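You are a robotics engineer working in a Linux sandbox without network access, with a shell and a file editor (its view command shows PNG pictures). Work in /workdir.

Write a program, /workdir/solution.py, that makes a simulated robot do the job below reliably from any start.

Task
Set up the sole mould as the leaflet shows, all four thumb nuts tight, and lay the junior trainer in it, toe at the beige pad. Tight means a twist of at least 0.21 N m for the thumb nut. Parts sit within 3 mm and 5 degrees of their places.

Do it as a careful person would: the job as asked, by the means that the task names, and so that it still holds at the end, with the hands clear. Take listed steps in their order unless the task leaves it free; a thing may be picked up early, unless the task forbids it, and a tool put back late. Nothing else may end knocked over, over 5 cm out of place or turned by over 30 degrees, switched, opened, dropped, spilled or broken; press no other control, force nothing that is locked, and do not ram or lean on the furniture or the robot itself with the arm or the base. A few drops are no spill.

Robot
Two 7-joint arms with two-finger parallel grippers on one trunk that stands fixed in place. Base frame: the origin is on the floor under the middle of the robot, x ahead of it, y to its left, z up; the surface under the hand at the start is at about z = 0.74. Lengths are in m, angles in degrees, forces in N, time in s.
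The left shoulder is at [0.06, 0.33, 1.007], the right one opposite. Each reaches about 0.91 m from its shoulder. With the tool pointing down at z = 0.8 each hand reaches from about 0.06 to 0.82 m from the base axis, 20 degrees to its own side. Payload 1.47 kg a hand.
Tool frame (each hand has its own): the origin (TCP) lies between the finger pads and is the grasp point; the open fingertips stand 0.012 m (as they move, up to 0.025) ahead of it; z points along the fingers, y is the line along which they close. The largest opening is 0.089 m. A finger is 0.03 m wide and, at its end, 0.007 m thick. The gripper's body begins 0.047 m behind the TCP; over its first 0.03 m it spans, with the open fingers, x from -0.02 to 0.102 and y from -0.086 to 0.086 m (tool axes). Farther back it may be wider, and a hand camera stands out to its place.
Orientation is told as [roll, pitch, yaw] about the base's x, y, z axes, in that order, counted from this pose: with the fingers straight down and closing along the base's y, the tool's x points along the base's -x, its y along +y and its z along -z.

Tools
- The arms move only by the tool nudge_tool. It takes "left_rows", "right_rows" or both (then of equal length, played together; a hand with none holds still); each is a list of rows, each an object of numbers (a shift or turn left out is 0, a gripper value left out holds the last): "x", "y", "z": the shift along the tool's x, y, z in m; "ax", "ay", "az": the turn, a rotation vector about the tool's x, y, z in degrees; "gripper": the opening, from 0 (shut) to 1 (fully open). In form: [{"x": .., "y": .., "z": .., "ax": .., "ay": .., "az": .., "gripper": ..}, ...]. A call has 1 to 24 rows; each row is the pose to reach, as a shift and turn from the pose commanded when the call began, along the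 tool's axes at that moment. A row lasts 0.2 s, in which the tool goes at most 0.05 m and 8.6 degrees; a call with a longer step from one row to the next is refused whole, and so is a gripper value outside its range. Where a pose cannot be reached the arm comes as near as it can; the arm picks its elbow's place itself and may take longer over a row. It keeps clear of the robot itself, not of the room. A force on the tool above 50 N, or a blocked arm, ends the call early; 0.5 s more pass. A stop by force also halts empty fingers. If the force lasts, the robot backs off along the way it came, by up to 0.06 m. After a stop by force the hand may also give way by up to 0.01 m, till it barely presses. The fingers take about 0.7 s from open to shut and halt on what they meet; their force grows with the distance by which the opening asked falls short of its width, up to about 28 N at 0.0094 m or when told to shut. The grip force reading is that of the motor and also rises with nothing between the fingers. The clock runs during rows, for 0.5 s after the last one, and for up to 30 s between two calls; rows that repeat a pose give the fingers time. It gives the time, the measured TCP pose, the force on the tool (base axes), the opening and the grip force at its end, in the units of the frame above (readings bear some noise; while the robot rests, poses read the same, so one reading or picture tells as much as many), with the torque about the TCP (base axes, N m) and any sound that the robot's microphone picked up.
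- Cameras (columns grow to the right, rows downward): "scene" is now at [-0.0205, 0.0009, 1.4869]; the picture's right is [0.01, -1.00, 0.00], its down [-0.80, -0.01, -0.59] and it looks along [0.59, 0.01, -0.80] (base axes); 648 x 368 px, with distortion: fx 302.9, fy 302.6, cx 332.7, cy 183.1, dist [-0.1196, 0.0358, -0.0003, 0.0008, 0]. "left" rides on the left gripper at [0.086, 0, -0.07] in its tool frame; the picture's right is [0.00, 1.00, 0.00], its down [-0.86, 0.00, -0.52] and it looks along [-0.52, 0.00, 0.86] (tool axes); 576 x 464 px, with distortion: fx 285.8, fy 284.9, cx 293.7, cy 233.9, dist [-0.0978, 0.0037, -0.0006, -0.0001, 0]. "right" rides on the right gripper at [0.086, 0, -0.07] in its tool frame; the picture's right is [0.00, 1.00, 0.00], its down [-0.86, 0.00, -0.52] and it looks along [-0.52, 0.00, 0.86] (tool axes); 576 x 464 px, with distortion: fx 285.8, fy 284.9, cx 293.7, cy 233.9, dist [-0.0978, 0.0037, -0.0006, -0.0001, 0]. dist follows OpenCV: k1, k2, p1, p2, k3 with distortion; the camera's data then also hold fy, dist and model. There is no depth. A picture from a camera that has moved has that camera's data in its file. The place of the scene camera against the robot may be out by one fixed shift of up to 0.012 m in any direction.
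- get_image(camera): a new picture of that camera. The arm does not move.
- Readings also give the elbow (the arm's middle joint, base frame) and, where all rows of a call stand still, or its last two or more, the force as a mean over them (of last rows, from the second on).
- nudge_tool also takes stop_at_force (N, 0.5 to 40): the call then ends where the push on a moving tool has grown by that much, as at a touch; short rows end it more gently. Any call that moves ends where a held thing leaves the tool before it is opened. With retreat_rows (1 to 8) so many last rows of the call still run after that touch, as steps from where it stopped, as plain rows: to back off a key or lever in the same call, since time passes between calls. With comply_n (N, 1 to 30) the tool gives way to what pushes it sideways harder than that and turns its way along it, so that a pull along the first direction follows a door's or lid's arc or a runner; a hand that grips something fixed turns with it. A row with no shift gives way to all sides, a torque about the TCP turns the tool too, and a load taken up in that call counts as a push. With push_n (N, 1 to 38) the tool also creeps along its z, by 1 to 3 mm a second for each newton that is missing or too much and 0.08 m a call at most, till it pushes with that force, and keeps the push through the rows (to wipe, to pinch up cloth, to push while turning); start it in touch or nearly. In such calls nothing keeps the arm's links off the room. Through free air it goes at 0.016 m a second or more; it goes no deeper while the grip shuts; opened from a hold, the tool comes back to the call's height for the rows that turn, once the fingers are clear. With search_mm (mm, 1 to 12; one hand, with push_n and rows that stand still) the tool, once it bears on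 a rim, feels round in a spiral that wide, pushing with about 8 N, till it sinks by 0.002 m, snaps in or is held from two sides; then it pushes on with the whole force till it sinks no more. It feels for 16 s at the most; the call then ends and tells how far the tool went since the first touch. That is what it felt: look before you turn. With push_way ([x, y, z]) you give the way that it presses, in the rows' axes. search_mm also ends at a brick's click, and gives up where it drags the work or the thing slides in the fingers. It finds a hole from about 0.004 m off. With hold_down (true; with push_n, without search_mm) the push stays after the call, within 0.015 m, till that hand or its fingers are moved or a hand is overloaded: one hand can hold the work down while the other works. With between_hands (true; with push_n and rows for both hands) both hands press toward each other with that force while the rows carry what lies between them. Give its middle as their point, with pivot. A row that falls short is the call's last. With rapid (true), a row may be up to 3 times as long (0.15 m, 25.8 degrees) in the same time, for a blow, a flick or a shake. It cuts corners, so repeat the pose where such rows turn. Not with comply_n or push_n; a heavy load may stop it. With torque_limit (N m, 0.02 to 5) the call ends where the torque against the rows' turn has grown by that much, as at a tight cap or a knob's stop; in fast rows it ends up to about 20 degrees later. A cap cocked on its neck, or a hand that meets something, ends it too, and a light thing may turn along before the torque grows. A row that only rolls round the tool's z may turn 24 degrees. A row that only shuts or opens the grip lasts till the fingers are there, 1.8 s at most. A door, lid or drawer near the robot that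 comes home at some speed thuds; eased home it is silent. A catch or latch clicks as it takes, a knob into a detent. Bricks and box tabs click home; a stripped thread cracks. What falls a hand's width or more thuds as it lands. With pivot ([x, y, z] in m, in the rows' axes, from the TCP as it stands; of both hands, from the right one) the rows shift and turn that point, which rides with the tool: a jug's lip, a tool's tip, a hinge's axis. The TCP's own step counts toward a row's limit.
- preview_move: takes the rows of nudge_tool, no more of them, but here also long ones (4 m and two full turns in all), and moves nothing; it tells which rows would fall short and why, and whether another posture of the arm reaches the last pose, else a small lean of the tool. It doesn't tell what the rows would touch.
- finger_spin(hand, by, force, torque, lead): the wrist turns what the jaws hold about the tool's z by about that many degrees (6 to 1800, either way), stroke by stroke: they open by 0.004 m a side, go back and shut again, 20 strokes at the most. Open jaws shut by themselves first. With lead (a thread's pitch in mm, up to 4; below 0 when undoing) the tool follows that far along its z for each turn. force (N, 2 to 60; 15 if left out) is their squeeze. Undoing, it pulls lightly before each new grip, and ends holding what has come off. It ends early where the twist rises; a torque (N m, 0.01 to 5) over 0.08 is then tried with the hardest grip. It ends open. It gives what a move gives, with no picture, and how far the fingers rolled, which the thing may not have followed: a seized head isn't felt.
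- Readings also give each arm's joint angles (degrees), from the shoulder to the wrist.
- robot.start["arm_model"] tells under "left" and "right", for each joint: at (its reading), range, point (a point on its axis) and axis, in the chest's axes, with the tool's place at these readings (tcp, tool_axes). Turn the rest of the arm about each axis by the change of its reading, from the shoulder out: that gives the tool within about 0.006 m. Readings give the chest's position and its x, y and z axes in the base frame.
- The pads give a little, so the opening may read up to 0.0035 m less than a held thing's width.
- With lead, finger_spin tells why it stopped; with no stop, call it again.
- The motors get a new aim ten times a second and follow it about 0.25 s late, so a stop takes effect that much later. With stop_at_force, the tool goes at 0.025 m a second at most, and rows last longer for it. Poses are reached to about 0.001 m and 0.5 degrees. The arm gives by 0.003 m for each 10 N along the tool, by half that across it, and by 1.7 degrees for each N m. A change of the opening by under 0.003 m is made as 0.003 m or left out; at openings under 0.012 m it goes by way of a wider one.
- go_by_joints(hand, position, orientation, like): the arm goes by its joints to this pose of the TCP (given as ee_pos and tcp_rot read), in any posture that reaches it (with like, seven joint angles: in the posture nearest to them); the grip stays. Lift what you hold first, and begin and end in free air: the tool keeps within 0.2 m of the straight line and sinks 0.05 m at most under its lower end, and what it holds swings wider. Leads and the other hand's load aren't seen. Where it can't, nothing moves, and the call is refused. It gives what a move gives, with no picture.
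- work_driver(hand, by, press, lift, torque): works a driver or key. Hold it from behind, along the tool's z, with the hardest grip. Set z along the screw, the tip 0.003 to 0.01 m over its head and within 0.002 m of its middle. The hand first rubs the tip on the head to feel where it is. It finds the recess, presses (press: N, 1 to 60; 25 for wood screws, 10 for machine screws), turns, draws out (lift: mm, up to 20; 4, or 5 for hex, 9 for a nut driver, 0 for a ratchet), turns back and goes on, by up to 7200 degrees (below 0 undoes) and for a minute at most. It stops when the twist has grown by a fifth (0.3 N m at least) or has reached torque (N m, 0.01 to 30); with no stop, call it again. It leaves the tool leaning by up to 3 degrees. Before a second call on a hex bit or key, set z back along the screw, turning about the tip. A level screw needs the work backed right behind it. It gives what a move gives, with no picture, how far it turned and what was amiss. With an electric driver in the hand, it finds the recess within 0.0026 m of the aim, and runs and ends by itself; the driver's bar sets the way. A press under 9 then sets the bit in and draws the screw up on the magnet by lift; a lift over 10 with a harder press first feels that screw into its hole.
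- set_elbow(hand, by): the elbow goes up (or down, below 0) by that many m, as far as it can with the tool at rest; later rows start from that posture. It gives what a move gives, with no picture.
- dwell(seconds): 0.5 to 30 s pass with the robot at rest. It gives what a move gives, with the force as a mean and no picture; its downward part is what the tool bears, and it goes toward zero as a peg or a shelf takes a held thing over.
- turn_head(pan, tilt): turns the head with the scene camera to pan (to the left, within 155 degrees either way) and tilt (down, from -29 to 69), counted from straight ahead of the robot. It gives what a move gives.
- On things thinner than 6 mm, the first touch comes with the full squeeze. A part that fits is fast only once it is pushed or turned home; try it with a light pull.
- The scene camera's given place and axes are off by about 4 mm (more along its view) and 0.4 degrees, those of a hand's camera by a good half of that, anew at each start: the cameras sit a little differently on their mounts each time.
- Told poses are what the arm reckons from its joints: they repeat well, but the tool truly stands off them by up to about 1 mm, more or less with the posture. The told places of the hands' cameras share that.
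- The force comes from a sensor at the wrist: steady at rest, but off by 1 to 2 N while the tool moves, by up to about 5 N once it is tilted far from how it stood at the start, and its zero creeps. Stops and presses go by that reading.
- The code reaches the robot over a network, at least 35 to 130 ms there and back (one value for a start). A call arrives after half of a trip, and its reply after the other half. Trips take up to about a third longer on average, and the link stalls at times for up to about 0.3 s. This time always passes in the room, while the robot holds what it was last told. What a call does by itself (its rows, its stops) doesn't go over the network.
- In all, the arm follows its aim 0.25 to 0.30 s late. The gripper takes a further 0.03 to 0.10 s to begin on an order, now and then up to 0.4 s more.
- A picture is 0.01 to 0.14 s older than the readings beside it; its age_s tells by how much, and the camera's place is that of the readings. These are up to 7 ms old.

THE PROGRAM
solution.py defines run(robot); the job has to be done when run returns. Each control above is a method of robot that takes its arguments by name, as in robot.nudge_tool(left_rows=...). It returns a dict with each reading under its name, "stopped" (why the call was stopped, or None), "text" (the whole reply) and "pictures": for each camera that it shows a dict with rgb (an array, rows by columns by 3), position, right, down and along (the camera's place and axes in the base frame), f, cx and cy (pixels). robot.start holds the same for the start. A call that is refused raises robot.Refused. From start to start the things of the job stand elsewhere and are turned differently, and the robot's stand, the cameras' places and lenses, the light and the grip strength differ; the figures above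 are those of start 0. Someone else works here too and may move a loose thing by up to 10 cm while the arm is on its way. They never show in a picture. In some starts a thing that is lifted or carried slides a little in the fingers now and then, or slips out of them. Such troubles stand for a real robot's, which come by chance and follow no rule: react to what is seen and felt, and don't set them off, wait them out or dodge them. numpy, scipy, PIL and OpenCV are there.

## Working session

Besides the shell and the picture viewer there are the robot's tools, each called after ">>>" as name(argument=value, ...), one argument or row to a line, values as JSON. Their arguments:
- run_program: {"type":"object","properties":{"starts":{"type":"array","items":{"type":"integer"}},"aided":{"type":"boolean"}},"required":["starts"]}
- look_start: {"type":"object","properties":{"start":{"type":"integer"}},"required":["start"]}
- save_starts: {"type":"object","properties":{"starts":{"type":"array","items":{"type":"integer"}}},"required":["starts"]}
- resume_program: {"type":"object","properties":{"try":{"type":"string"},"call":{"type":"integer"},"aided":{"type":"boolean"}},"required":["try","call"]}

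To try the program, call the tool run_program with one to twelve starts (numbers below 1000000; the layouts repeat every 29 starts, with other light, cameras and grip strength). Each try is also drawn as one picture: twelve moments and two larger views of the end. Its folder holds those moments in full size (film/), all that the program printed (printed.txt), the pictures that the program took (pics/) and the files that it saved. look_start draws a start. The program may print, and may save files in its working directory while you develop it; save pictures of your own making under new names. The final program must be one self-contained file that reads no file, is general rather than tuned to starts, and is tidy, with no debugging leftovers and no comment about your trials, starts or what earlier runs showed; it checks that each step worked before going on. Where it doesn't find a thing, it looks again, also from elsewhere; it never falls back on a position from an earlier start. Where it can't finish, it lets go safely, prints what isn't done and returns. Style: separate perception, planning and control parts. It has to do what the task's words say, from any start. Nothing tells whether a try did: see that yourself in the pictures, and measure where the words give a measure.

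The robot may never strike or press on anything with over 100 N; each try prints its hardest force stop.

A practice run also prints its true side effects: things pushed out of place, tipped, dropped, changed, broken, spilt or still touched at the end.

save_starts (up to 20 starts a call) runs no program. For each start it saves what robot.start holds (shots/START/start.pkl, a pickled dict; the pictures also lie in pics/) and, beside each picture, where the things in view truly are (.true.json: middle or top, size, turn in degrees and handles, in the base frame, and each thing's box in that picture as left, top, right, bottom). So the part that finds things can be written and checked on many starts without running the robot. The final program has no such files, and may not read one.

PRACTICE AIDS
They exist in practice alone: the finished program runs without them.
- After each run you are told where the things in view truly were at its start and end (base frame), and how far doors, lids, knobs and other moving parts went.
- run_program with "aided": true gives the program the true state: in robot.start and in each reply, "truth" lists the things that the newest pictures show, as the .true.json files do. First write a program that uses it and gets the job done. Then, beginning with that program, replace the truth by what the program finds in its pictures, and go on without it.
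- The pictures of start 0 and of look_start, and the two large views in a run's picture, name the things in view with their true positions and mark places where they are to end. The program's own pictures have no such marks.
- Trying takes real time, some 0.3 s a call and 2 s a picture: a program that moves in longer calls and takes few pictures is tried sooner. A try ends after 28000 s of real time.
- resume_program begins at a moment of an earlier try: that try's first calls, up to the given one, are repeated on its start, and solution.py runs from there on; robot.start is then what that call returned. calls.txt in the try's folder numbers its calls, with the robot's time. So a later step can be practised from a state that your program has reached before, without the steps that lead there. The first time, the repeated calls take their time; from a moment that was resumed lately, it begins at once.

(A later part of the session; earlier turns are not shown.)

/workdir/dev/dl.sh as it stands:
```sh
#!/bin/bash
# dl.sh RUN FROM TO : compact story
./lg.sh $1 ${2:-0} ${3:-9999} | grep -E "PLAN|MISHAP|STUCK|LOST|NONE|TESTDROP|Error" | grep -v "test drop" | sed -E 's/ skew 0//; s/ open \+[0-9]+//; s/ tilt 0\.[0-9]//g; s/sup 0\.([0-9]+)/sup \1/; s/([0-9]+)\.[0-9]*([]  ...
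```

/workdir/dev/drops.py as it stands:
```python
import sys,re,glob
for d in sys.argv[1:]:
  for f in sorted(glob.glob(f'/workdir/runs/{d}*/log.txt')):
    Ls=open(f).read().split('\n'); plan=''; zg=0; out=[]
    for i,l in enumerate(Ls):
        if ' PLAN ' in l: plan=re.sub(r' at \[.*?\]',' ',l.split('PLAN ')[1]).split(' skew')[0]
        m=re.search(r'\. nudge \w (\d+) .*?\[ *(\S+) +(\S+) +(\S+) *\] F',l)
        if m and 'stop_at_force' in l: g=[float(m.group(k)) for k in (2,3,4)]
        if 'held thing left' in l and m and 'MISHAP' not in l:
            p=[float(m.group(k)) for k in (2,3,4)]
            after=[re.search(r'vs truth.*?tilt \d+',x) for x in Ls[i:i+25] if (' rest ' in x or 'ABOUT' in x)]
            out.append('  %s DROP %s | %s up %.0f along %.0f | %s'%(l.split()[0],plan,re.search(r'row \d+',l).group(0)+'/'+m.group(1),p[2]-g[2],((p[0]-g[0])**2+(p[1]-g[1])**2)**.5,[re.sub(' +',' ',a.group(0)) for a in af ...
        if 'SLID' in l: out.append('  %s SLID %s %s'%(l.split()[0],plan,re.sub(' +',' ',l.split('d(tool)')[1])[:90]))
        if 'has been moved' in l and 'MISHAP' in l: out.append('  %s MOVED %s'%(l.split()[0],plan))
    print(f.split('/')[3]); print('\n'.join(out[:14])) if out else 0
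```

>>> run_program(
  starts=[116,117,119,122,125,128,130,131,132,133,136,138],
  aided=true,
)

```text
start 116: the program ran to its end; ended at 1171 s after 632 calls; force stops 0; side effects: none; picture: runs/025_start116/film.png
truly, at the start (base frame, m): brown sole pad middle [0.495, -0.24, 0.745], turned -90.0 degrees; wall block middle [0.766, 0.233, 0.752], turned 3.0 degrees; wall block middle [0.767, 0.29, 0.752], turned -146.0 degrees; wall block middle [0.889, 0.321, 0.752], turned -23.0 degrees; wall block middle [0.502, 0.534, 0.752], turned -100.0 degrees; wall block middle [0.351, 0.391, 0.752], turned -170.0 degrees; wall block middle [0.833, 0.401, 0.752], turned -77.0 degrees; slotted cover middle [0.759, -0.054, 0.744], turned 175.0 degrees; slotted cover middle [0.623, -0.115, 0.744], turned -102.0 degrees; yellow side pad middle [0.419, -0.109, 0.765], turned -99.0 degrees; yellow side pad middle [0.433, -0.17, 0.765], turned -87.0 degrees; grey heel pad middle [0.397, 0.288, 0.761], turned 179.0 degrees; beige toe pad middle [0.599, 0.27, 0.761], turned -138.0 degrees; heel clamp plate middle [0.441, 0.424, 0.755], turned -92.0 degrees; toe clamp plate middle [0.637, 0.567, 0.743], turned -27.0 degrees; junior trainer middle [0.575, -0.391, 0.791], turned -59.0 degrees
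truly, at the end (base frame, m): brown sole pad middle [0.555, 0.06, 0.763], turned -90.0 degrees; wall block middle [0.597, -0.021, 0.77], turned 90.0 degrees; wall block middle [0.513, 0.14, 0.77], turned 90.0 degrees; wall block middle [0.513, -0.021, 0.77], turned -90.0 degrees; wall block middle [0.555, 0.14, 0.77], turned -90.0 degrees; wall block middle [0.555, -0.021, 0.77], turned 90.0 degrees; wall block middle [0.597, 0.14, 0.77], turned -90.0 degrees; slotted cover middle [0.555, 0.141, 0.786], turned 90.0 degrees; slotted cover middle [0.555, -0.021, 0.786], turned -90.0 degrees; yellow side pad middle [0.555, 0.114, 0.783], turned -90.0 degrees; yellow side pad middle [0.555, 0.006, 0.783], turned -90.0 degrees; grey heel pad middle [0.435, 0.06, 0.779], turned -90.0 degrees; beige toe pad middle [0.676, 0.06, 0.779], turned -90.0 degrees; heel clamp plate middle [0.435, 0.06, 0.803], turned -90.0 degrees; toe clamp plate middle [0.676, 0.06, 0.803], turned -90.0 degrees; junior trainer middle [0.556, 0.059, 0.819], turned -90.0 degrees
The mould is set up and the trainer lies in it.
t=1171 calls 632 cpu 46 [(108, 'wall block has been moved'), (130, 'wall block has been moved')]

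start 117: the program ran to its end; ended at 1640 s after 774 calls; force stops 0; side effects: none; picture: runs/025_start117/film.png
truly, at the start (base frame, m): brown sole pad middle [0.483, -0.291, 0.745], turned -93.0 degrees; wall block middle [0.692, 0.318, 0.752], turned 67.0 degrees; wall block middle [0.756, -0.091, 0.752], turned -32.0 degrees; wall block middle [0.743, 0.188, 0.752], turned 126.0 degrees; wall block middle [0.661, 0.481, 0.752], turned 2.0 degrees; wall block middle [0.794, 0.362, 0.752], turned 157.0 degrees; wall block middle [0.674, 0.403, 0.752], turned 47.0 degrees; slotted cover middle [0.631, -0.137, 0.744], turned -91.0 degrees; slotted cover middle [0.655, -0.198, 0.744], turned 89.0 degrees; yellow side pad middle [0.419, -0.143, 0.765], turned -79.0 degrees; yellow side pad middle [0.467, -0.21, 0.765], turned -91.0 degrees; grey heel pad middle [0.443, 0.217, 0.761], turned 93.0 degrees; beige toe pad middle [0.589, 0.211, 0.761], turned -107.0 degrees; heel clamp plate middle [0.395, 0.423, 0.754], turned 83.0 degrees; toe clamp plate middle [0.56, 0.43, 0.753], turned -17.0 degrees; junior trainer middle [0.471, -0.427, 0.791], turned -77.0 degrees
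truly, at the end (base frame, m): brown sole pad middle [0.556, 0.01, 0.763], turned -90.0 degrees; wall block middle [0.556, 0.091, 0.77], turned 90.0 degrees; wall block middle [0.513, -0.071, 0.77], turned 90.0 degrees; wall block middle [0.556, -0.071, 0.77], turned 90.0 degrees; wall block middle [0.598, -0.071, 0.77], turned -90.0 degrees; wall block middle [0.597, 0.091, 0.77], turned 90.0 degrees; wall block middle [0.514, 0.091, 0.77], turned 90.0 degrees; slotted cover middle [0.556, 0.091, 0.786], turned -90.0 degrees; slotted cover middle [0.555, -0.072, 0.786], turned 90.0 degrees; yellow side pad middle [0.556, 0.064, 0.783], turned -90.0 degrees; yellow side pad middle [0.555, -0.046, 0.784], turned -90.0 degrees; grey heel pad middle [0.433, 0.01, 0.779], turned -90.0 degrees; beige toe pad middle [0.676, 0.009, 0.779], turned -90.0 degrees; heel clamp plate middle [0.435, 0.009, 0.803], turned -91.0 degrees; toe clamp plate middle [0.676, 0.011, 0.803], turned -90.0 degrees; junior trainer middle [0.519, 0.004, 0.841], turned -92.0 degrees
Stopped: a junior trainer was not found.
Not done: junior trainer not in place.
t=1640 calls 774 cpu 355 [(353, 'thumb nut has been moved'), (625, 'right arm did not get through (None)'), (627, 'right arm did not get through (None)'), (631, 'right arm did not get through (None)'), (633, 'right arm did not get through (None)'), (635, 'right arm did not get through (None)'), (637, 'right arm did not get through (None)'), (638, 'right arm did not get through (None)')]

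start 119: the program ran to its end; ended at 1016 s after 583 calls; force stops 0; side effects: none; picture: runs/025_start119/film.png
truly, at the start (base frame, m): brown sole pad middle [0.485, -0.292, 0.745], turned -87.0 degrees; wall block middle [0.534, 0.478, 0.752], turned 71.0 degrees; wall block middle [0.749, 0.006, 0.752], turned 7.0 degrees; wall block middle [0.689, 0.179, 0.752], turned -46.0 degrees; wall block middle [0.696, 0.449, 0.752], turned -7.0 degrees; wall block middle [0.694, 0.279, 0.752], turned -10.0 degrees; wall block middle [0.778, 0.399, 0.752], turned -141.0 degrees; slotted cover middle [0.624, -0.156, 0.744], turned -81.0 degrees; slotted cover middle [0.676, -0.216, 0.744], turned 91.0 degrees; yellow side pad middle [0.421, -0.153, 0.765], turned -95.0 degrees; yellow side pad middle [0.461, -0.218, 0.765], turned -93.0 degrees; grey heel pad middle [0.412, 0.189, 0.761], turned -102.0 degrees; beige toe pad middle [0.561, 0.209, 0.761], turned -159.0 degrees; heel clamp plate middle [0.4, 0.428, 0.755], turned -92.0 degrees; toe clamp plate middle [0.544, 0.367, 0.755], turned 170.0 degrees; junior trainer middle [0.634, -0.468, 0.791], turned -147.0 degrees
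truly, at the end (base frame, m): brown sole pad middle [0.556, 0.01, 0.763], turned -90.0 degrees; wall block middle [0.596, 0.09, 0.77], turned 90.0 degrees; wall block middle [0.514, 0.091, 0.77], turned 90.0 degrees; wall block middle [0.555, -0.071, 0.77], turned -90.0 degrees; wall block middle [0.555, 0.09, 0.77], turned -90.0 degrees; wall block middle [0.597, -0.071, 0.77], turned -90.0 degrees; wall block middle [0.513, -0.072, 0.77], turned 90.0 degrees; slotted cover middle [0.555, 0.091, 0.786], turned -90.0 degrees; slotted cover middle [0.555, -0.071, 0.786], turned 90.0 degrees; yellow side pad middle [0.555, -0.044, 0.783], turned -90.0 degrees; yellow side pad middle [0.555, 0.064, 0.783], turned -90.0 degrees; grey heel pad middle [0.434, 0.01, 0.779], turned -90.0 degrees; beige toe pad middle [0.676, 0.01, 0.779], turned -90.0 degrees; heel clamp plate middle [0.433, 0.009, 0.803], turned -90.0 degrees; toe clamp plate middle [0.676, 0.011, 0.803], turned -90.0 degrees; junior trainer middle [0.554, 0.009, 0.819], turned -90.0 degrees
The mould is set up and the trainer lies in it.
t=1016 calls 583 cpu 43 []

start 122: the program ran to its end; ended at 1090 s after 603 calls; force stops 0; side effects: none; picture: runs/025_start122/film.png
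truly, at the start (base frame, m): brown sole pad middle [0.495, -0.29, 0.745], turned -90.0 degrees; wall block middle [0.749, 0.178, 0.752], turned 4.0 degrees; wall block middle [0.732, 0.421, 0.752], turned 172.0 degrees; wall block middle [0.702, 0.485, 0.752], turned -46.0 degrees; wall block middle [0.711, 0.324, 0.752], turned -167.0 degrees; wall block middle [0.686, 0.169, 0.752], turned 138.0 degrees; wall block middle [0.687, 0.232, 0.752], turned 19.0 degrees; slotted cover middle [0.686, -0.14, 0.744], turned -87.0 degrees; slotted cover middle [0.69, -0.209, 0.744], turned -93.0 degrees; yellow side pad middle [0.415, -0.153, 0.765], turned -81.0 degrees; yellow side pad middle [0.517, -0.207, 0.765], turned -95.0 degrees; grey heel pad middle [0.414, 0.224, 0.761], turned -100.0 degrees; beige toe pad middle [0.583, 0.218, 0.761], turned -71.0 degrees; heel clamp plate middle [0.432, 0.417, 0.75], turned -18.0 degrees; toe clamp plate middle [0.595, 0.372, 0.755], turned -98.0 degrees; junior trainer middle [0.498, -0.47, 0.791], turned 146.0 degrees
truly, at the end (base frame, m): brown sole pad middle [0.555, 0.01, 0.763], turned -90.0 degrees; wall block middle [0.513, -0.071, 0.77], turned -90.0 degrees; wall block middle [0.597, 0.091, 0.77], turned 90.0 degrees; wall block middle [0.555, 0.091, 0.77], turned -90.0 degrees; wall block middle [0.597, -0.071, 0.77], turned 90.0 degrees; wall block middle [0.555, -0.071, 0.77], turned 90.0 degrees; wall block middle [0.513, 0.091, 0.77], turned 90.0 degrees; slotted cover middle [0.556, 0.091, 0.786], turned -90.0 degrees; slotted cover middle [0.556, -0.071, 0.786], turned -90.0 degrees; yellow side pad middle [0.555, 0.065, 0.783], turned -90.0 degrees; yellow side pad middle [0.555, -0.044, 0.783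], turned -90.0 degrees; grey heel pad middle [0.433, 0.01, 0.779], turned -90.0 degrees; beige toe pad middle [0.677, 0.01, 0.779], turned -90.0 degrees; heel clamp plate middle [0.434, 0.01, 0.803], turned -90.0 degrees; toe clamp plate middle [0.676, 0.01, 0.803], turned -90.0 degrees; junior trainer middle [0.553, 0.009, 0.819], turned -90.0 degrees
The mould is set up and the trainer lies in it.
t=1090 calls 603 cpu 42 [(283, 'heel clamp plate does not go in')]

start 125: the program ran to its end; ended at 1139 s after 535 calls; force stops 0; side effects: none; picture: runs/025_start125/film.png
truly, at the start (base frame, m): brown sole pad middle [0.529, -0.241, 0.745], turned -90.0 degrees; wall block middle [0.845, 0.367, 0.752], turned -175.0 degrees; wall block middle [0.746, 0.257, 0.752], turned 57.0 degrees; wall block middle [0.785, 0.2, 0.752], turned -110.0 degrees; wall block middle [0.751, 0.444, 0.752], turned 64.0 degrees; wall block middle [0.725, 0.582, 0.752], turned 161.0 degrees; wall block middle [0.601, 0.525, 0.752], turned -105.0 degrees; slotted cover middle [0.647, -0.086, 0.744], turned -91.0 degrees; slotted cover middle [0.723, -0.165, 0.744], turned -91.0 degrees; yellow side pad middle [0.466, -0.06, 0.765], turned 94.0 degrees; yellow side pad middle [0.471, -0.137, 0.765], turned -94.0 degrees; grey heel pad middle [0.442, 0.278, 0.761], turned -96.0 degrees; beige toe pad middle [0.602, 0.263, 0.761], turned -122.0 degrees; heel clamp plate middle [0.464, 0.439, 0.755], turned -93.0 degrees; toe clamp plate middle [0.604, 0.433, 0.755], turned -93.0 degrees; junior trainer middle [0.578, -0.41, 0.791], turned 178.0 degrees
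truly, at the end (base frame, m): brown sole pad middle [0.605, 0.06, 0.763], turned -90.0 degrees; wall block middle [0.563, -0.021, 0.77], turned -90.0 degrees; wall block middle [0.647, -0.021, 0.77], turned 90.0 degrees; wall block middle [0.647, 0.141, 0.77], turned -90.0 degrees; wall block middle [0.563, 0.141, 0.77], turned 90.0 degrees; wall block middle [0.605, -0.021, 0.77], turned 90.0 degrees; wall block middle [0.605, 0.141, 0.77], turned -90.0 degrees; slotted cover middle [0.605, 0.142, 0.786], turned -90.0 degrees; slotted cover middle [0.605, -0.021, 0.786], turned -90.0 degrees; yellow side pad middle [0.605, 0.006, 0.783], turned 90.0 degrees; yellow side pad middle [0.605, 0.114, 0.783], turned 90.0 degrees; grey heel pad middle [0.483, 0.06, 0.779], turned -90.0 degrees; beige toe pad middle [0.726, 0.061, 0.779], turned -90.0 degrees; heel clamp plate middle [0.484, 0.059, 0.803], turned -90.0 degrees; toe clamp plate middle [0.725, 0.06, 0.803], turned -90.0 degrees; junior trainer middle [0.578, -0.41, 0.791], turned 178.0 degrees
Stopped: a thumb nut was not found.
Not done: thumb nut not in place, junior trainer not in place, thumb nut not tight.
t=1139 calls 535 cpu 219 [(76, 'wall block has been moved'), (238, 'right arm did not get through (stopp'), (422, 'thumb nut did not come up')]

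start 128: the program ran to its end; ended at 1143 s after 625 calls; force stops 0; side effects: none; picture: runs/025_start128/film.png
truly, at the start (base frame, m): brown sole pad middle [0.479, -0.205, 0.745], turned -84.0 degrees; wall block middle [0.692, 0.488, 0.752], turned 140.0 degrees; wall block middle [0.836, 0.393, 0.752], turned 51.0 degrees; wall block middle [0.536, 0.594, 0.752], turned -2.0 degrees; wall block middle [0.74, 0.286, 0.752], turned -110.0 degrees; wall block middle [0.754, 0.625, 0.752], turned 56.0 degrees; wall block middle [0.628, 0.574, 0.752], turned -152.0 degrees; slotted cover middle [0.635, -0.054, 0.744], turned -90.0 degrees; slotted cover middle [0.765, 0.068, 0.744], turned -12.0 degrees; yellow side pad middle [0.418, -0.039, 0.765], turned -95.0 degrees; yellow side pad middle [0.435, -0.122, 0.765], turned 85.0 degrees; grey heel pad middle [0.425, 0.297, 0.761], turned -81.0 degrees; beige toe pad middle [0.628, 0.307, 0.761], turned -78.0 degrees; heel clamp plate middle [0.418, 0.473, 0.755], turned 166.0 degrees; toe clamp plate middle [0.563, 0.47, 0.755], turned -90.0 degrees; junior trainer middle [0.512, -0.349, 0.791], turned 76.0 degrees
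truly, at the end (base frame, m): brown sole pad middle [0.556, 0.11, 0.763], turned -90.0 degrees; wall block middle [0.555, 0.029, 0.77], turned 90.0 degrees; wall block middle [0.513, 0.191, 0.77], turned -90.0 degrees; wall block middle [0.555, 0.191, 0.77], turned -89.0 degrees; wall block middle [0.597, 0.191, 0.77], turned -90.0 degrees; wall block middle [0.597, 0.029, 0.77], turned 90.0 degrees; wall block middle [0.513, 0.029, 0.77], turned 90.0 degrees; slotted cover middle [0.555, 0.029, 0.786], turned -90.0 degrees; slotted cover middle [0.555, 0.191, 0.786], turned 90.0 degrees; yellow side pad middle [0.555, 0.055, 0.783], turned -90.0 degrees; yellow side pad middle [0.556, 0.163, 0.783], turned 90.0 degrees; grey heel pad middle [0.435, 0.11, 0.779], turned -90.0 degrees; beige toe pad middle [0.676, 0.109, 0.779], turned -90.0 degrees; heel clamp plate middle [0.433, 0.11, 0.803], turned -90.0 degrees; toe clamp plate middle [0.676, 0.109, 0.803], turned -90.0 degrees; junior trainer middle [0.554, 0.11, 0.819], turned -90.0 degrees
The mould is set up and the trainer lies in it.
t=1143 calls 625 cpu 111 [(183, 'e is no room for that grip'), (195, 'slotted cover cannot be put in as it'), (357, 'thumb nut has been moved')]

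start 130: the program ran to its end; ended at 1187 s after 674 calls; force stops 0; side effects: none; picture: runs/025_start130/film.png
truly, at the start (base frame, m): brown sole pad middle [0.488, -0.284, 0.745], turned -87.0 degrees; wall block middle [0.71, 0.432, 0.752], turned 140.0 degrees; wall block middle [0.679, 0.177, 0.752], turned -98.0 degrees; wall block middle [0.739, 0.161, 0.752], turned -142.0 degrees; wall block middle [0.761, 0.247, 0.752], turned -116.0 degrees; wall block middle [0.777, 0.479, 0.752], turned -97.0 degrees; wall block middle [0.703, 0.329, 0.752], turned -45.0 degrees; slotted cover middle [0.71, -0.149, 0.744], turned 80.0 degrees; slotted cover middle [0.627, -0.21, 0.744], turned -90.0 degrees; yellow side pad middle [0.446, -0.148, 0.765], turned -99.0 degrees; yellow side pad middle [0.422, -0.205, 0.765], turned -90.0 degrees; grey heel pad middle [0.405, 0.188, 0.761], turned -116.0 degrees; beige toe pad middle [0.582, 0.244, 0.761], turned -89.0 degrees; heel clamp plate middle [0.45, 0.356, 0.753], turned -2.0 degrees; toe clamp plate middle [0.577, 0.524, 0.743], turned -3.0 degrees; junior trainer middle [0.522, -0.424, 0.791], turned -67.0 degrees
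truly, at the end (base frame, m): brown sole pad middle [0.556, 0.01, 0.763], turned -90.0 degrees; wall block middle [0.555, -0.071, 0.77], turned 90.0 degrees; wall block middle [0.555, 0.091, 0.77], turned -90.0 degrees; wall block middle [0.513, -0.071, 0.77], turned -90.0 degrees; wall block middle [0.597, 0.091, 0.77], turned -90.0 degrees; wall block middle [0.513, 0.091, 0.77], turned 90.0 degrees; wall block middle [0.597, -0.071, 0.77], turned -90.0 degrees; slotted cover middle [0.555, 0.091, 0.786], turned 90.0 degrees; slotted cover middle [0.555, -0.071, 0.786], turned -90.0 degrees; yellow side pad middle [0.555, -0.044, 0.783], turned -90.0 degrees; yellow side pad middle [0.554, 0.064, 0.783], turned -90.0 degrees; grey heel pad middle [0.434, 0.01, 0.779], turned -90.0 degrees; beige toe pad middle [0.676, 0.01, 0.779], turned -90.0 degrees; heel clamp plate middle [0.434, 0.01, 0.803], turned -90.0 degrees; toe clamp plate middle [0.677, 0.01, 0.803], turned -90.0 degrees; junior trainer middle [0.555, 0.01, 0.819], turned -90.0 degrees
The mould is set up and the trainer lies in it.
t=1187 calls 674 cpu 47 [(113, 'left arm did not get through (stoppe'), (125, 'e is no room for that grip'), (218, 'right arm did not get through (stopp'), (338, 'toe clamp plate did not come up')]

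start 131: the program ran to its end; ended at 1175 s after 658 calls; force stops 0; side effects: none; picture: runs/025_start131/film.png
truly, at the start (base frame, m): brown sole pad middle [0.469, -0.313, 0.745], turned -95.0 degrees; wall block middle [0.656, 0.207, 0.752], turned -39.0 degrees; wall block middle [0.796, 0.397, 0.752], turned 173.0 degrees; wall block middle [0.778, 0.161, 0.752], turned 20.0 degrees; wall block middle [0.643, 0.152, 0.752], turned 100.0 degrees; wall block middle [0.702, 0.43, 0.752], turned 6.0 degrees; wall block middle [0.593, 0.469, 0.752], turned 23.0 degrees; slotted cover middle [0.678, -0.158, 0.744], turned -91.0 degrees; slotted cover middle [0.627, -0.21, 0.744], turned -90.0 degrees; yellow side pad middle [0.427, -0.129, 0.765], turned 66.0 degrees; yellow side pad middle [0.44, -0.228, 0.765], turned -92.0 degrees; grey heel pad middle [0.408, 0.206, 0.761], turned -90.0 degrees; beige toe pad middle [0.533, 0.215, 0.761], turned -96.0 degrees; heel clamp plate middle [0.444, 0.431, 0.752], turned -110.0 degrees; toe clamp plate middle [0.569, 0.358, 0.755], turned -93.0 degrees; junior trainer middle [0.603, -0.485, 0.791], turned -112.0 degrees
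truly, at the end (base frame, m): brown sole pad middle [0.556, 0.01, 0.763], turned -90.0 degrees; wall block middle [0.556, -0.071, 0.77], turned -90.0 degrees; wall block middle [0.513, 0.091, 0.77], turned 90.0 degrees; wall block middle [0.597, 0.09, 0.77], turned 90.0 degrees; wall block middle [0.555, 0.091, 0.77], turned 90.0 degrees; wall block middle [0.597, -0.071, 0.77], turned -90.0 degrees; wall block middle [0.514, -0.071, 0.77], turned -90.0 degrees; slotted cover middle [0.555, -0.071, 0.786], turned -90.0 degrees; slotted cover middle [0.556, 0.091, 0.786], turned -90.0 degrees; yellow side pad middle [0.555, 0.063, 0.783], turned 90.0 degrees; yellow side pad middle [0.556, -0.044, 0.783], turned -90.0 degrees; grey heel pad middle [0.434, 0.011, 0.779], turned -90.0 degrees; beige toe pad middle [0.677, 0.009, 0.779], turned -90.0 degrees; heel clamp plate middle [0.433, 0.01, 0.803], turned -90.0 degrees; toe clamp plate middle [0.676, 0.009, 0.803], turned -90.0 degrees; junior trainer middle [0.555, 0.011, 0.819], turned -90.0 degrees
The mould is set up and the trainer lies in it.
t=1175 calls 658 cpu 44 [(314, 'heel clamp plate did not come up')]

start 132: the program ran to its end; ended at 1307 s after 716 calls; force stops 0; side effects: none; picture: runs/025_start132/film.png
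truly, at the start (base frame, m): brown sole pad middle [0.48, -0.24, 0.745], turned -92.0 degrees; wall block middle [0.769, 0.073, 0.752], turned 161.0 degrees; wall block middle [0.85, 0.389, 0.752], turned 101.0 degrees; wall block middle [0.733, 0.453, 0.752], turned 41.0 degrees; wall block middle [0.42, 0.522, 0.752], turned -50.0 degrees; wall block middle [0.742, 0.213, 0.752], turned 54.0 degrees; wall block middle [0.729, 0.51, 0.752], turned -18.0 degrees; slotted cover middle [0.651, -0.108, 0.744], turned -93.0 degrees; slotted cover middle [0.631, -0.163, 0.744], turned -93.0 degrees; yellow side pad middle [0.468, -0.096, 0.765], turned -90.0 degrees; yellow side pad middle [0.415, -0.162, 0.765], turned -77.0 degrees; grey heel pad middle [0.413, 0.244, 0.761], turned -43.0 degrees; beige toe pad middle [0.613, 0.273, 0.761], turned 9.0 degrees; heel clamp plate middle [0.424, 0.4, 0.755], turned -88.0 degrees; toe clamp plate middle [0.605, 0.454, 0.755], turned 136.0 degrees; junior trainer middle [0.465, -0.425, 0.791], turned 175.0 degrees
truly, at the end (base frame, m): brown sole pad middle [0.556, 0.06, 0.763], turned -90.0 degrees; wall block middle [0.513, 0.141, 0.77], turned 90.0 degrees; wall block middle [0.514, -0.021, 0.77], turned 90.0 degrees; wall block middle [0.596, -0.021, 0.77], turned 90.0 degrees; wall block middle [0.554, 0.141, 0.77], turned -90.0 degrees; wall block middle [0.554, -0.021, 0.77], turned 90.0 degrees; wall block middle [0.597, 0.141, 0.77], turned 90.0 degrees; slotted cover middle [0.555, 0.14, 0.786], turned -90.0 degrees; slotted cover middle [0.556, -0.021, 0.786], turned -90.0 degrees; yellow side pad middle [0.554, 0.006, 0.783], turned -90.0 degrees; yellow side pad middle [0.555, 0.114, 0.783], turned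 -90.0 degrees; grey heel pad middle [0.434, 0.06, 0.779], turned -90.0 degrees; beige toe pad middle [0.677, 0.06, 0.779], turned -90.0 degrees; heel clamp plate middle [0.434, 0.06, 0.803], turned -90.0 degrees; toe clamp plate middle [0.677, 0.06, 0.803], turned -90.0 degrees; junior trainer middle [0.554, 0.059, 0.819], turned -90.0 degrees
The mould is set up and the trainer lies in it.
t=1307 calls 716 cpu 68 [(79, 'wall block did not come up')]

start 133: the program ran to its end; ended at 1151 s after 620 calls; force stops 0; side effects: none; picture: runs/025_start133/film.png
truly, at the start (base frame, m): brown sole pad middle [0.473, -0.312, 0.745], turned -89.0 degrees; wall block middle [0.685, 0.509, 0.752], turned -43.0 degrees; wall block middle [0.846, 0.405, 0.752], turned 47.0 degrees; wall block middle [0.78, 0.042, 0.752], turned -172.0 degrees; wall block middle [0.721, 0.236, 0.752], turned 54.0 degrees; wall block middle [0.705, 0.173, 0.752], turned -81.0 degrees; wall block middle [0.745, 0.43, 0.752], turned 18.0 degrees; slotted cover middle [0.656, -0.147, 0.744], turned -102.0 degrees; slotted cover middle [0.631, -0.212, 0.744], turned -90.0 degrees; yellow side pad middle [0.47, -0.152, 0.765], turned -89.0 degrees; yellow side pad middle [0.446, -0.219, 0.765], turned -87.0 degrees; grey heel pad middle [0.465, 0.235, 0.761], turned -92.0 degrees; beige toe pad middle [0.595, 0.196, 0.761], turned -86.0 degrees; heel clamp plate middle [0.441, 0.528, 0.743], turned -37.0 degrees; toe clamp plate middle [0.625, 0.383, 0.751], turned 0.0 degrees; junior trainer middle [0.471, -0.46, 0.791], turned 90.0 degrees
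truly, at the end (base frame, m): brown sole pad middle [0.555, 0.01, 0.763], turned -90.0 degrees; wall block middle [0.554, -0.071, 0.77], turned -90.0 degrees; wall block middle [0.598, -0.071, 0.77], turned 90.0 degrees; wall block middle [0.513, 0.091, 0.77], turned 90.0 degrees; wall block middle [0.597, 0.091, 0.77], turned 90.0 degrees; wall block middle [0.555, 0.091, 0.77], turned -90.0 degrees; wall block middle [0.514, -0.072, 0.77], turned -90.0 degrees; slotted cover middle [0.556, 0.091, 0.786], turned -90.0 degrees; slotted cover middle [0.556, -0.071, 0.786], turned -90.0 degrees; yellow side pad middle [0.556, -0.045, 0.783], turned -90.0 degrees; yellow side pad middle [0.555, 0.064, 0.783], turned -90.0 degrees; grey heel pad middle [0.434, 0.01, 0.779], turned -91.0 degrees; beige toe pad middle [0.677, 0.009, 0.779], turned -90.0 degrees; heel clamp plate middle [0.434, 0.01, 0.803], turned -90.0 degrees; toe clamp plate middle [0.675, 0.01, 0.803], turned -90.0 degrees; junior trainer middle [0.555, 0.01, 0.819], turned -90.0 degrees
The mould is set up and the trainer lies in it.
t=1151 calls 620 cpu 40 []

start 136: the program ran to its end; ended at 1257 s after 693 calls; force stops 0; side effects: none; picture: runs/025_start136/film.png
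truly, at the start (base frame, m): brown sole pad middle [0.529, -0.289, 0.745], turned -90.0 degrees; wall block middle [0.744, 0.32, 0.752], turned -135.0 degrees; wall block middle [0.765, 0.207, 0.752], turned -138.0 degrees; wall block middle [0.856, 0.384, 0.752], turned 103.0 degrees; wall block middle [0.85, 0.292, 0.752], turned 115.0 degrees; wall block middle [0.504, 0.517, 0.752], turned 142.0 degrees; wall block middle [0.742, 0.531, 0.752], turned 121.0 degrees; slotted cover middle [0.723, -0.14, 0.744], turned 93.0 degrees; slotted cover middle [0.71, -0.216, 0.744], turned -93.0 degrees; yellow side pad middle [0.471, -0.122, 0.765], turned 70.0 degrees; yellow side pad middle [0.53, -0.196, 0.765], turned -75.0 degrees; grey heel pad middle [0.469, 0.205, 0.761], turned 154.0 degrees; beige toe pad middle [0.671, 0.21, 0.761], turned 92.0 degrees; heel clamp plate middle [0.491, 0.367, 0.755], turned -74.0 degrees; toe clamp plate middle [0.611, 0.413, 0.755], turned -76.0 degrees; junior trainer middle [0.598, -0.47, 0.791], turned 162.0 degrees
truly, at the end (base frame, m): brown sole pad middle [0.604, 0.01, 0.763], turned -90.0 degrees; wall block middle [0.647, -0.071, 0.77], turned -90.0 degrees; wall block middle [0.647, 0.091, 0.77], turned -90.0 degrees; wall block middle [0.562, 0.091, 0.77], turned -90.0 degrees; wall block middle [0.564, -0.071, 0.77], turned 90.0 degrees; wall block middle [0.605, 0.091, 0.77], turned 90.0 degrees; wall block middle [0.605, -0.071, 0.77], turned 90.0 degrees; slotted cover middle [0.605, -0.072, 0.786], turned 90.0 degrees; slotted cover middle [0.605, 0.09, 0.786], turned -90.0 degrees; yellow side pad middle [0.606, 0.064, 0.783], turned 90.0 degrees; yellow side pad middle [0.606, -0.045, 0.783],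 turned -90.0 degrees; grey heel pad middle [0.484, 0.01, 0.779], turned -90.0 degrees; beige toe pad middle [0.726, 0.011, 0.779], turned -90.0 degrees; heel clamp plate middle [0.484, 0.01, 0.803], turned -90.0 degrees; toe clamp plate middle [0.727, 0.01, 0.803], turned -90.0 degrees; junior trainer middle [0.605, 0.01, 0.819], turned -90.0 degrees
The mould is set up and the trainer lies in it.
t=1257 calls 693 cpu 38 [(108, 'wall block has been moved')]

start 138: the program ran to its end; ended at 1138 s after 639 calls; force stops 0; side effects: none; picture: runs/025_start138/film.png
truly, at the start (base frame, m): brown sole pad middle [0.495, -0.19, 0.745], turned -90.0 degrees; wall block middle [0.826, 0.47, 0.752], turned -169.0 degrees; wall block middle [0.754, 0.405, 0.752], turned -44.0 degrees; wall block middle [0.736, 0.671, 0.752], turned -73.0 degrees; wall block middle [0.488, 0.621, 0.752], turned 132.0 degrees; wall block middle [0.666, 0.279, 0.752], turned -20.0 degrees; wall block middle [0.669, 0.334, 0.752], turned 45.0 degrees; slotted cover middle [0.67, -0.069, 0.744], turned 112.0 degrees; slotted cover middle [0.833, -0.249, 0.744], turned 127.0 degrees; yellow side pad middle [0.481, -0.057, 0.765], turned -95.0 degrees; yellow side pad middle [0.453, -0.123, 0.765], turned -93.0 degrees; grey heel pad middle [0.417, 0.318, 0.761], turned 15.0 degrees; beige toe pad middle [0.563, 0.312, 0.761], turned -80.0 degrees; heel clamp plate middle [0.408, 0.457, 0.75], turned -176.0 degrees; toe clamp plate middle [0.658, 0.519, 0.743], turned -55.0 degrees; junior trainer middle [0.507, -0.358, 0.791], turned -135.0 degrees
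truly, at the end (base frame, m): brown sole pad middle [0.555, 0.11, 0.763], turned -90.0 degrees; wall block middle [0.513, 0.029, 0.77], turned 90.0 degrees; wall block middle [0.555, 0.029, 0.77], turned -90.0 degrees; wall block middle [0.597, 0.191, 0.77], turned -90.0 degrees; wall block middle [0.555, 0.19, 0.77], turned 90.0 degrees; wall block middle [0.597, 0.029, 0.77], turned -90.0 degrees; wall block middle [0.513, 0.191, 0.77], turned 90.0 degrees; slotted cover middle [0.554, 0.027, 0.791], turned 88.0 degrees; slotted cover middle [0.555, 0.19, 0.786], turned 90.0 degrees; yellow side pad middle [0.555, 0.056, 0.783], turned -90.0 degrees; yellow side pad middle [0.555, 0.165, 0.783], turned -90.0 degrees; grey heel pad middle [0.434, 0.109, 0.779], turned -91.0 degrees; beige toe pad middle [0.676, 0.109, 0.779], turned -90.0 degrees; heel clamp plate middle [0.434, 0.11, 0.803], turned 90.0 degrees; toe clamp plate middle [0.676, 0.11, 0.803], turned -90.0 degrees; junior trainer middle [0.555, 0.109, 0.819], turned -90.0 degrees
The mould is set up and the trainer lies in it.
t=1138 calls 639 cpu 74 [(43, 'sole pad has been moved'), (302, 'heel clamp plate cannot be put in as'), (304, 'left arm did not get through (stoppe'), (322, 'right arm did not get through (stopp')]
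```

```bash
cd /workdir/dev; cat lg.sh st.sh; python3 drops.py 025
```

```text
#!/bin/bash
# lg.sh RUN FROM TO [all]
f=/workdir/runs/$1/log.txt
awk -F'[][ ]' -v a=$2 -v b=$3 '$2>=a && $2<=b' $f | { if [ -z "$4" ]; then grep -v '    \. '; else cat; fi; } | sed -E 's/ +/ /g; s/\[ /[/g; s/ \]/]/g; s/ [0-9]+s\]/]/; s/ 0\.[0-9]s$//; s/np.float64//g; s/stop_at_force/saf/; s/the force on the tool changed by as much as was asked.*/force/; s/\. nudge/./' | cut -c1-${W:-190}
#!/bin/bash
# st.sh RUN : troubles only, with the plan before each
./dl.sh $1 ${2:-0} ${3:-9999} | awk '{ if ($2=="PLAN" && $0 !~ /RELAY|none| on its|upside/) {p=$0; next} if (p!="" && ($2=="MISHAP" || $2=="lost")) print p; p=""; if ($0 !~ /has been moved/) print }' | sed -E 's/ yaw / y/g; s/ cost / c/; s/MISHAP (the )?/!/; s/TESTDROP/DROP/; s/ [0-9.]+s$//; s/\]\.[0-9]/]/' | cut -c1-${W2:-105}
025_start116
  [108 MOVED wall block left  lean 16
  [130 MOVED wall block left  lean -24
025_start117
  [353 MOVED thumb nut right  lean 0
  [659 DROP junior trainer right  lean 0 | row 12/24 up 96 along 368 | []
025_start119
025_start122
  [278 SLID heel clamp plate left  lean 0  [-2.55 1.46 -1.31] [ 0.08 -0.76 -2.21] vs truth [ 1.24 -0.11 0.8 ] -0.7 tilt 1 0.0s
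  [283 SLID heel clamp plate left  lean 0  [-0.66 -0.34 -1.32] [ 0.12 -3.39 -0.13] vs truth [0.71 0.01 0.61] 0.0 tilt 4 0.0s
025_start125
  [76 MOVED wall block left  lean 0
  [143 SLID wall block left  lean 0  [-0.2 0.36 2.27] [ 0.01 -0.33 -0.28] vs truth [-0.33 0.1 0.54] 0.6 tilt 0 0.0s
  [238 DROP yellow side pad right  lean 8 | row 8/14 up 90 along 134 | []
  [325 SLID grey heel pad right  lean 8  [ 0.14 0.06 -1.09] [-0.07 1.5 0.58] vs truth [ 0.15 -0.39 -0.24] 0.5 tilt 1 1.1s
  [422 DROP thumb nut right  lean 24 | row 4/4 up 40 along 0 | []
025_start128
  [122 SLID wall block left  lean -16  [-0.19 -0.23 -1.31] [-0.05 0.22 -0.19] vs truth [0.98 0.38 0.64] -0.4 tilt 0 0.0s
  [195 SLID slotted cover right  lean 40  [-18.38 0.05 6.03] [ -0.22 -27.63 0.25] vs truth [-1.32 1.99 1.38] -0.5 tilt 29 0.3s
  [357 MOVED thumb nut right  lean 0
025_start130
  [113 DROP wall block left  lean 16 | row 6/15 up 50 along 149 | []
  [173 SLID wall block left  lean 0  [0.31 0.69 2.52] [0.01 1.22 0.05] vs truth [ 1.27 -0.54 0.74] -0.0 tilt 179 0.0s
  [218 DROP slotted cover right  lean 0 | row 4/12 up 79 along 21 | []
  [326 SLID grey heel pad right  lean 0  [-0.61 -0.06 -1.24] [-0.02 0.09 0.25] vs truth [ 0.16 -0.17 0.21] -0.1 tilt 0 0.0s
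  [338 DROP toe clamp plate left  lean 24 | row 4/4 up 39 along 0 | []
025_start131
  [239 SLID yellow side pad right  lean 0  [-0.47 -0.46 6.03] [-0.01 -0.18 0.17] vs truth [-0.1 0.46 -0.57] -0.5 tilt 0 0.0s
  [314 DROP heel clamp plate left  lean 0 | row 4/4 up 41 along 0 | []
025_start132
  [79 DROP wall block left  lean 0 | row 4/4 up 40 along 0 | ['vs truth [0. 0. 0.] 0.0 tilt 0']
  [414 SLID thumb nut right  lean 16  [-3.01 0.4 3.78] [ 0.02 -3.72 -0.05] vs truth [-3. 71.35 5.8 ] -135.0 tilt 0 0.0s
025_start133
  [332 SLID thumb nut right  lean 16  [ 0.79 -0.76 -1.06] [ 0.04 1.34 -0.17] 0.8s
025_start136
  [108 MOVED wall block left  lean 16
  [334 SLID thumb nut right  lean 16  [-0.86 -0.28 0.46] [ 0.01 -2.23 -0.03] 0.8s
025_start138
  [43 MOVED sole pad left  lean -16
  [85 SLID wall block left  lean 0  [1.57 0.32 0.88] [-0. 0.25 0.13] vs truth [-0.15 -1.11 -0.93] -0.0 tilt 0 0.0s
  [302 SLID heel clamp plate left  lean 0  [-0. 1.74 -0.05] [-0.1 9.29 -1.9 ] vs truth [-1.83 -8.89 2.33] 1.5 tilt 10 1.2s
  [304 DROP heel clamp plate left  lean 0 | row 10/24 up 87 along 411 | []
  [322 DROP heel clamp plate right  lean -24 | row 24/24 up -14 along 155 | []
```

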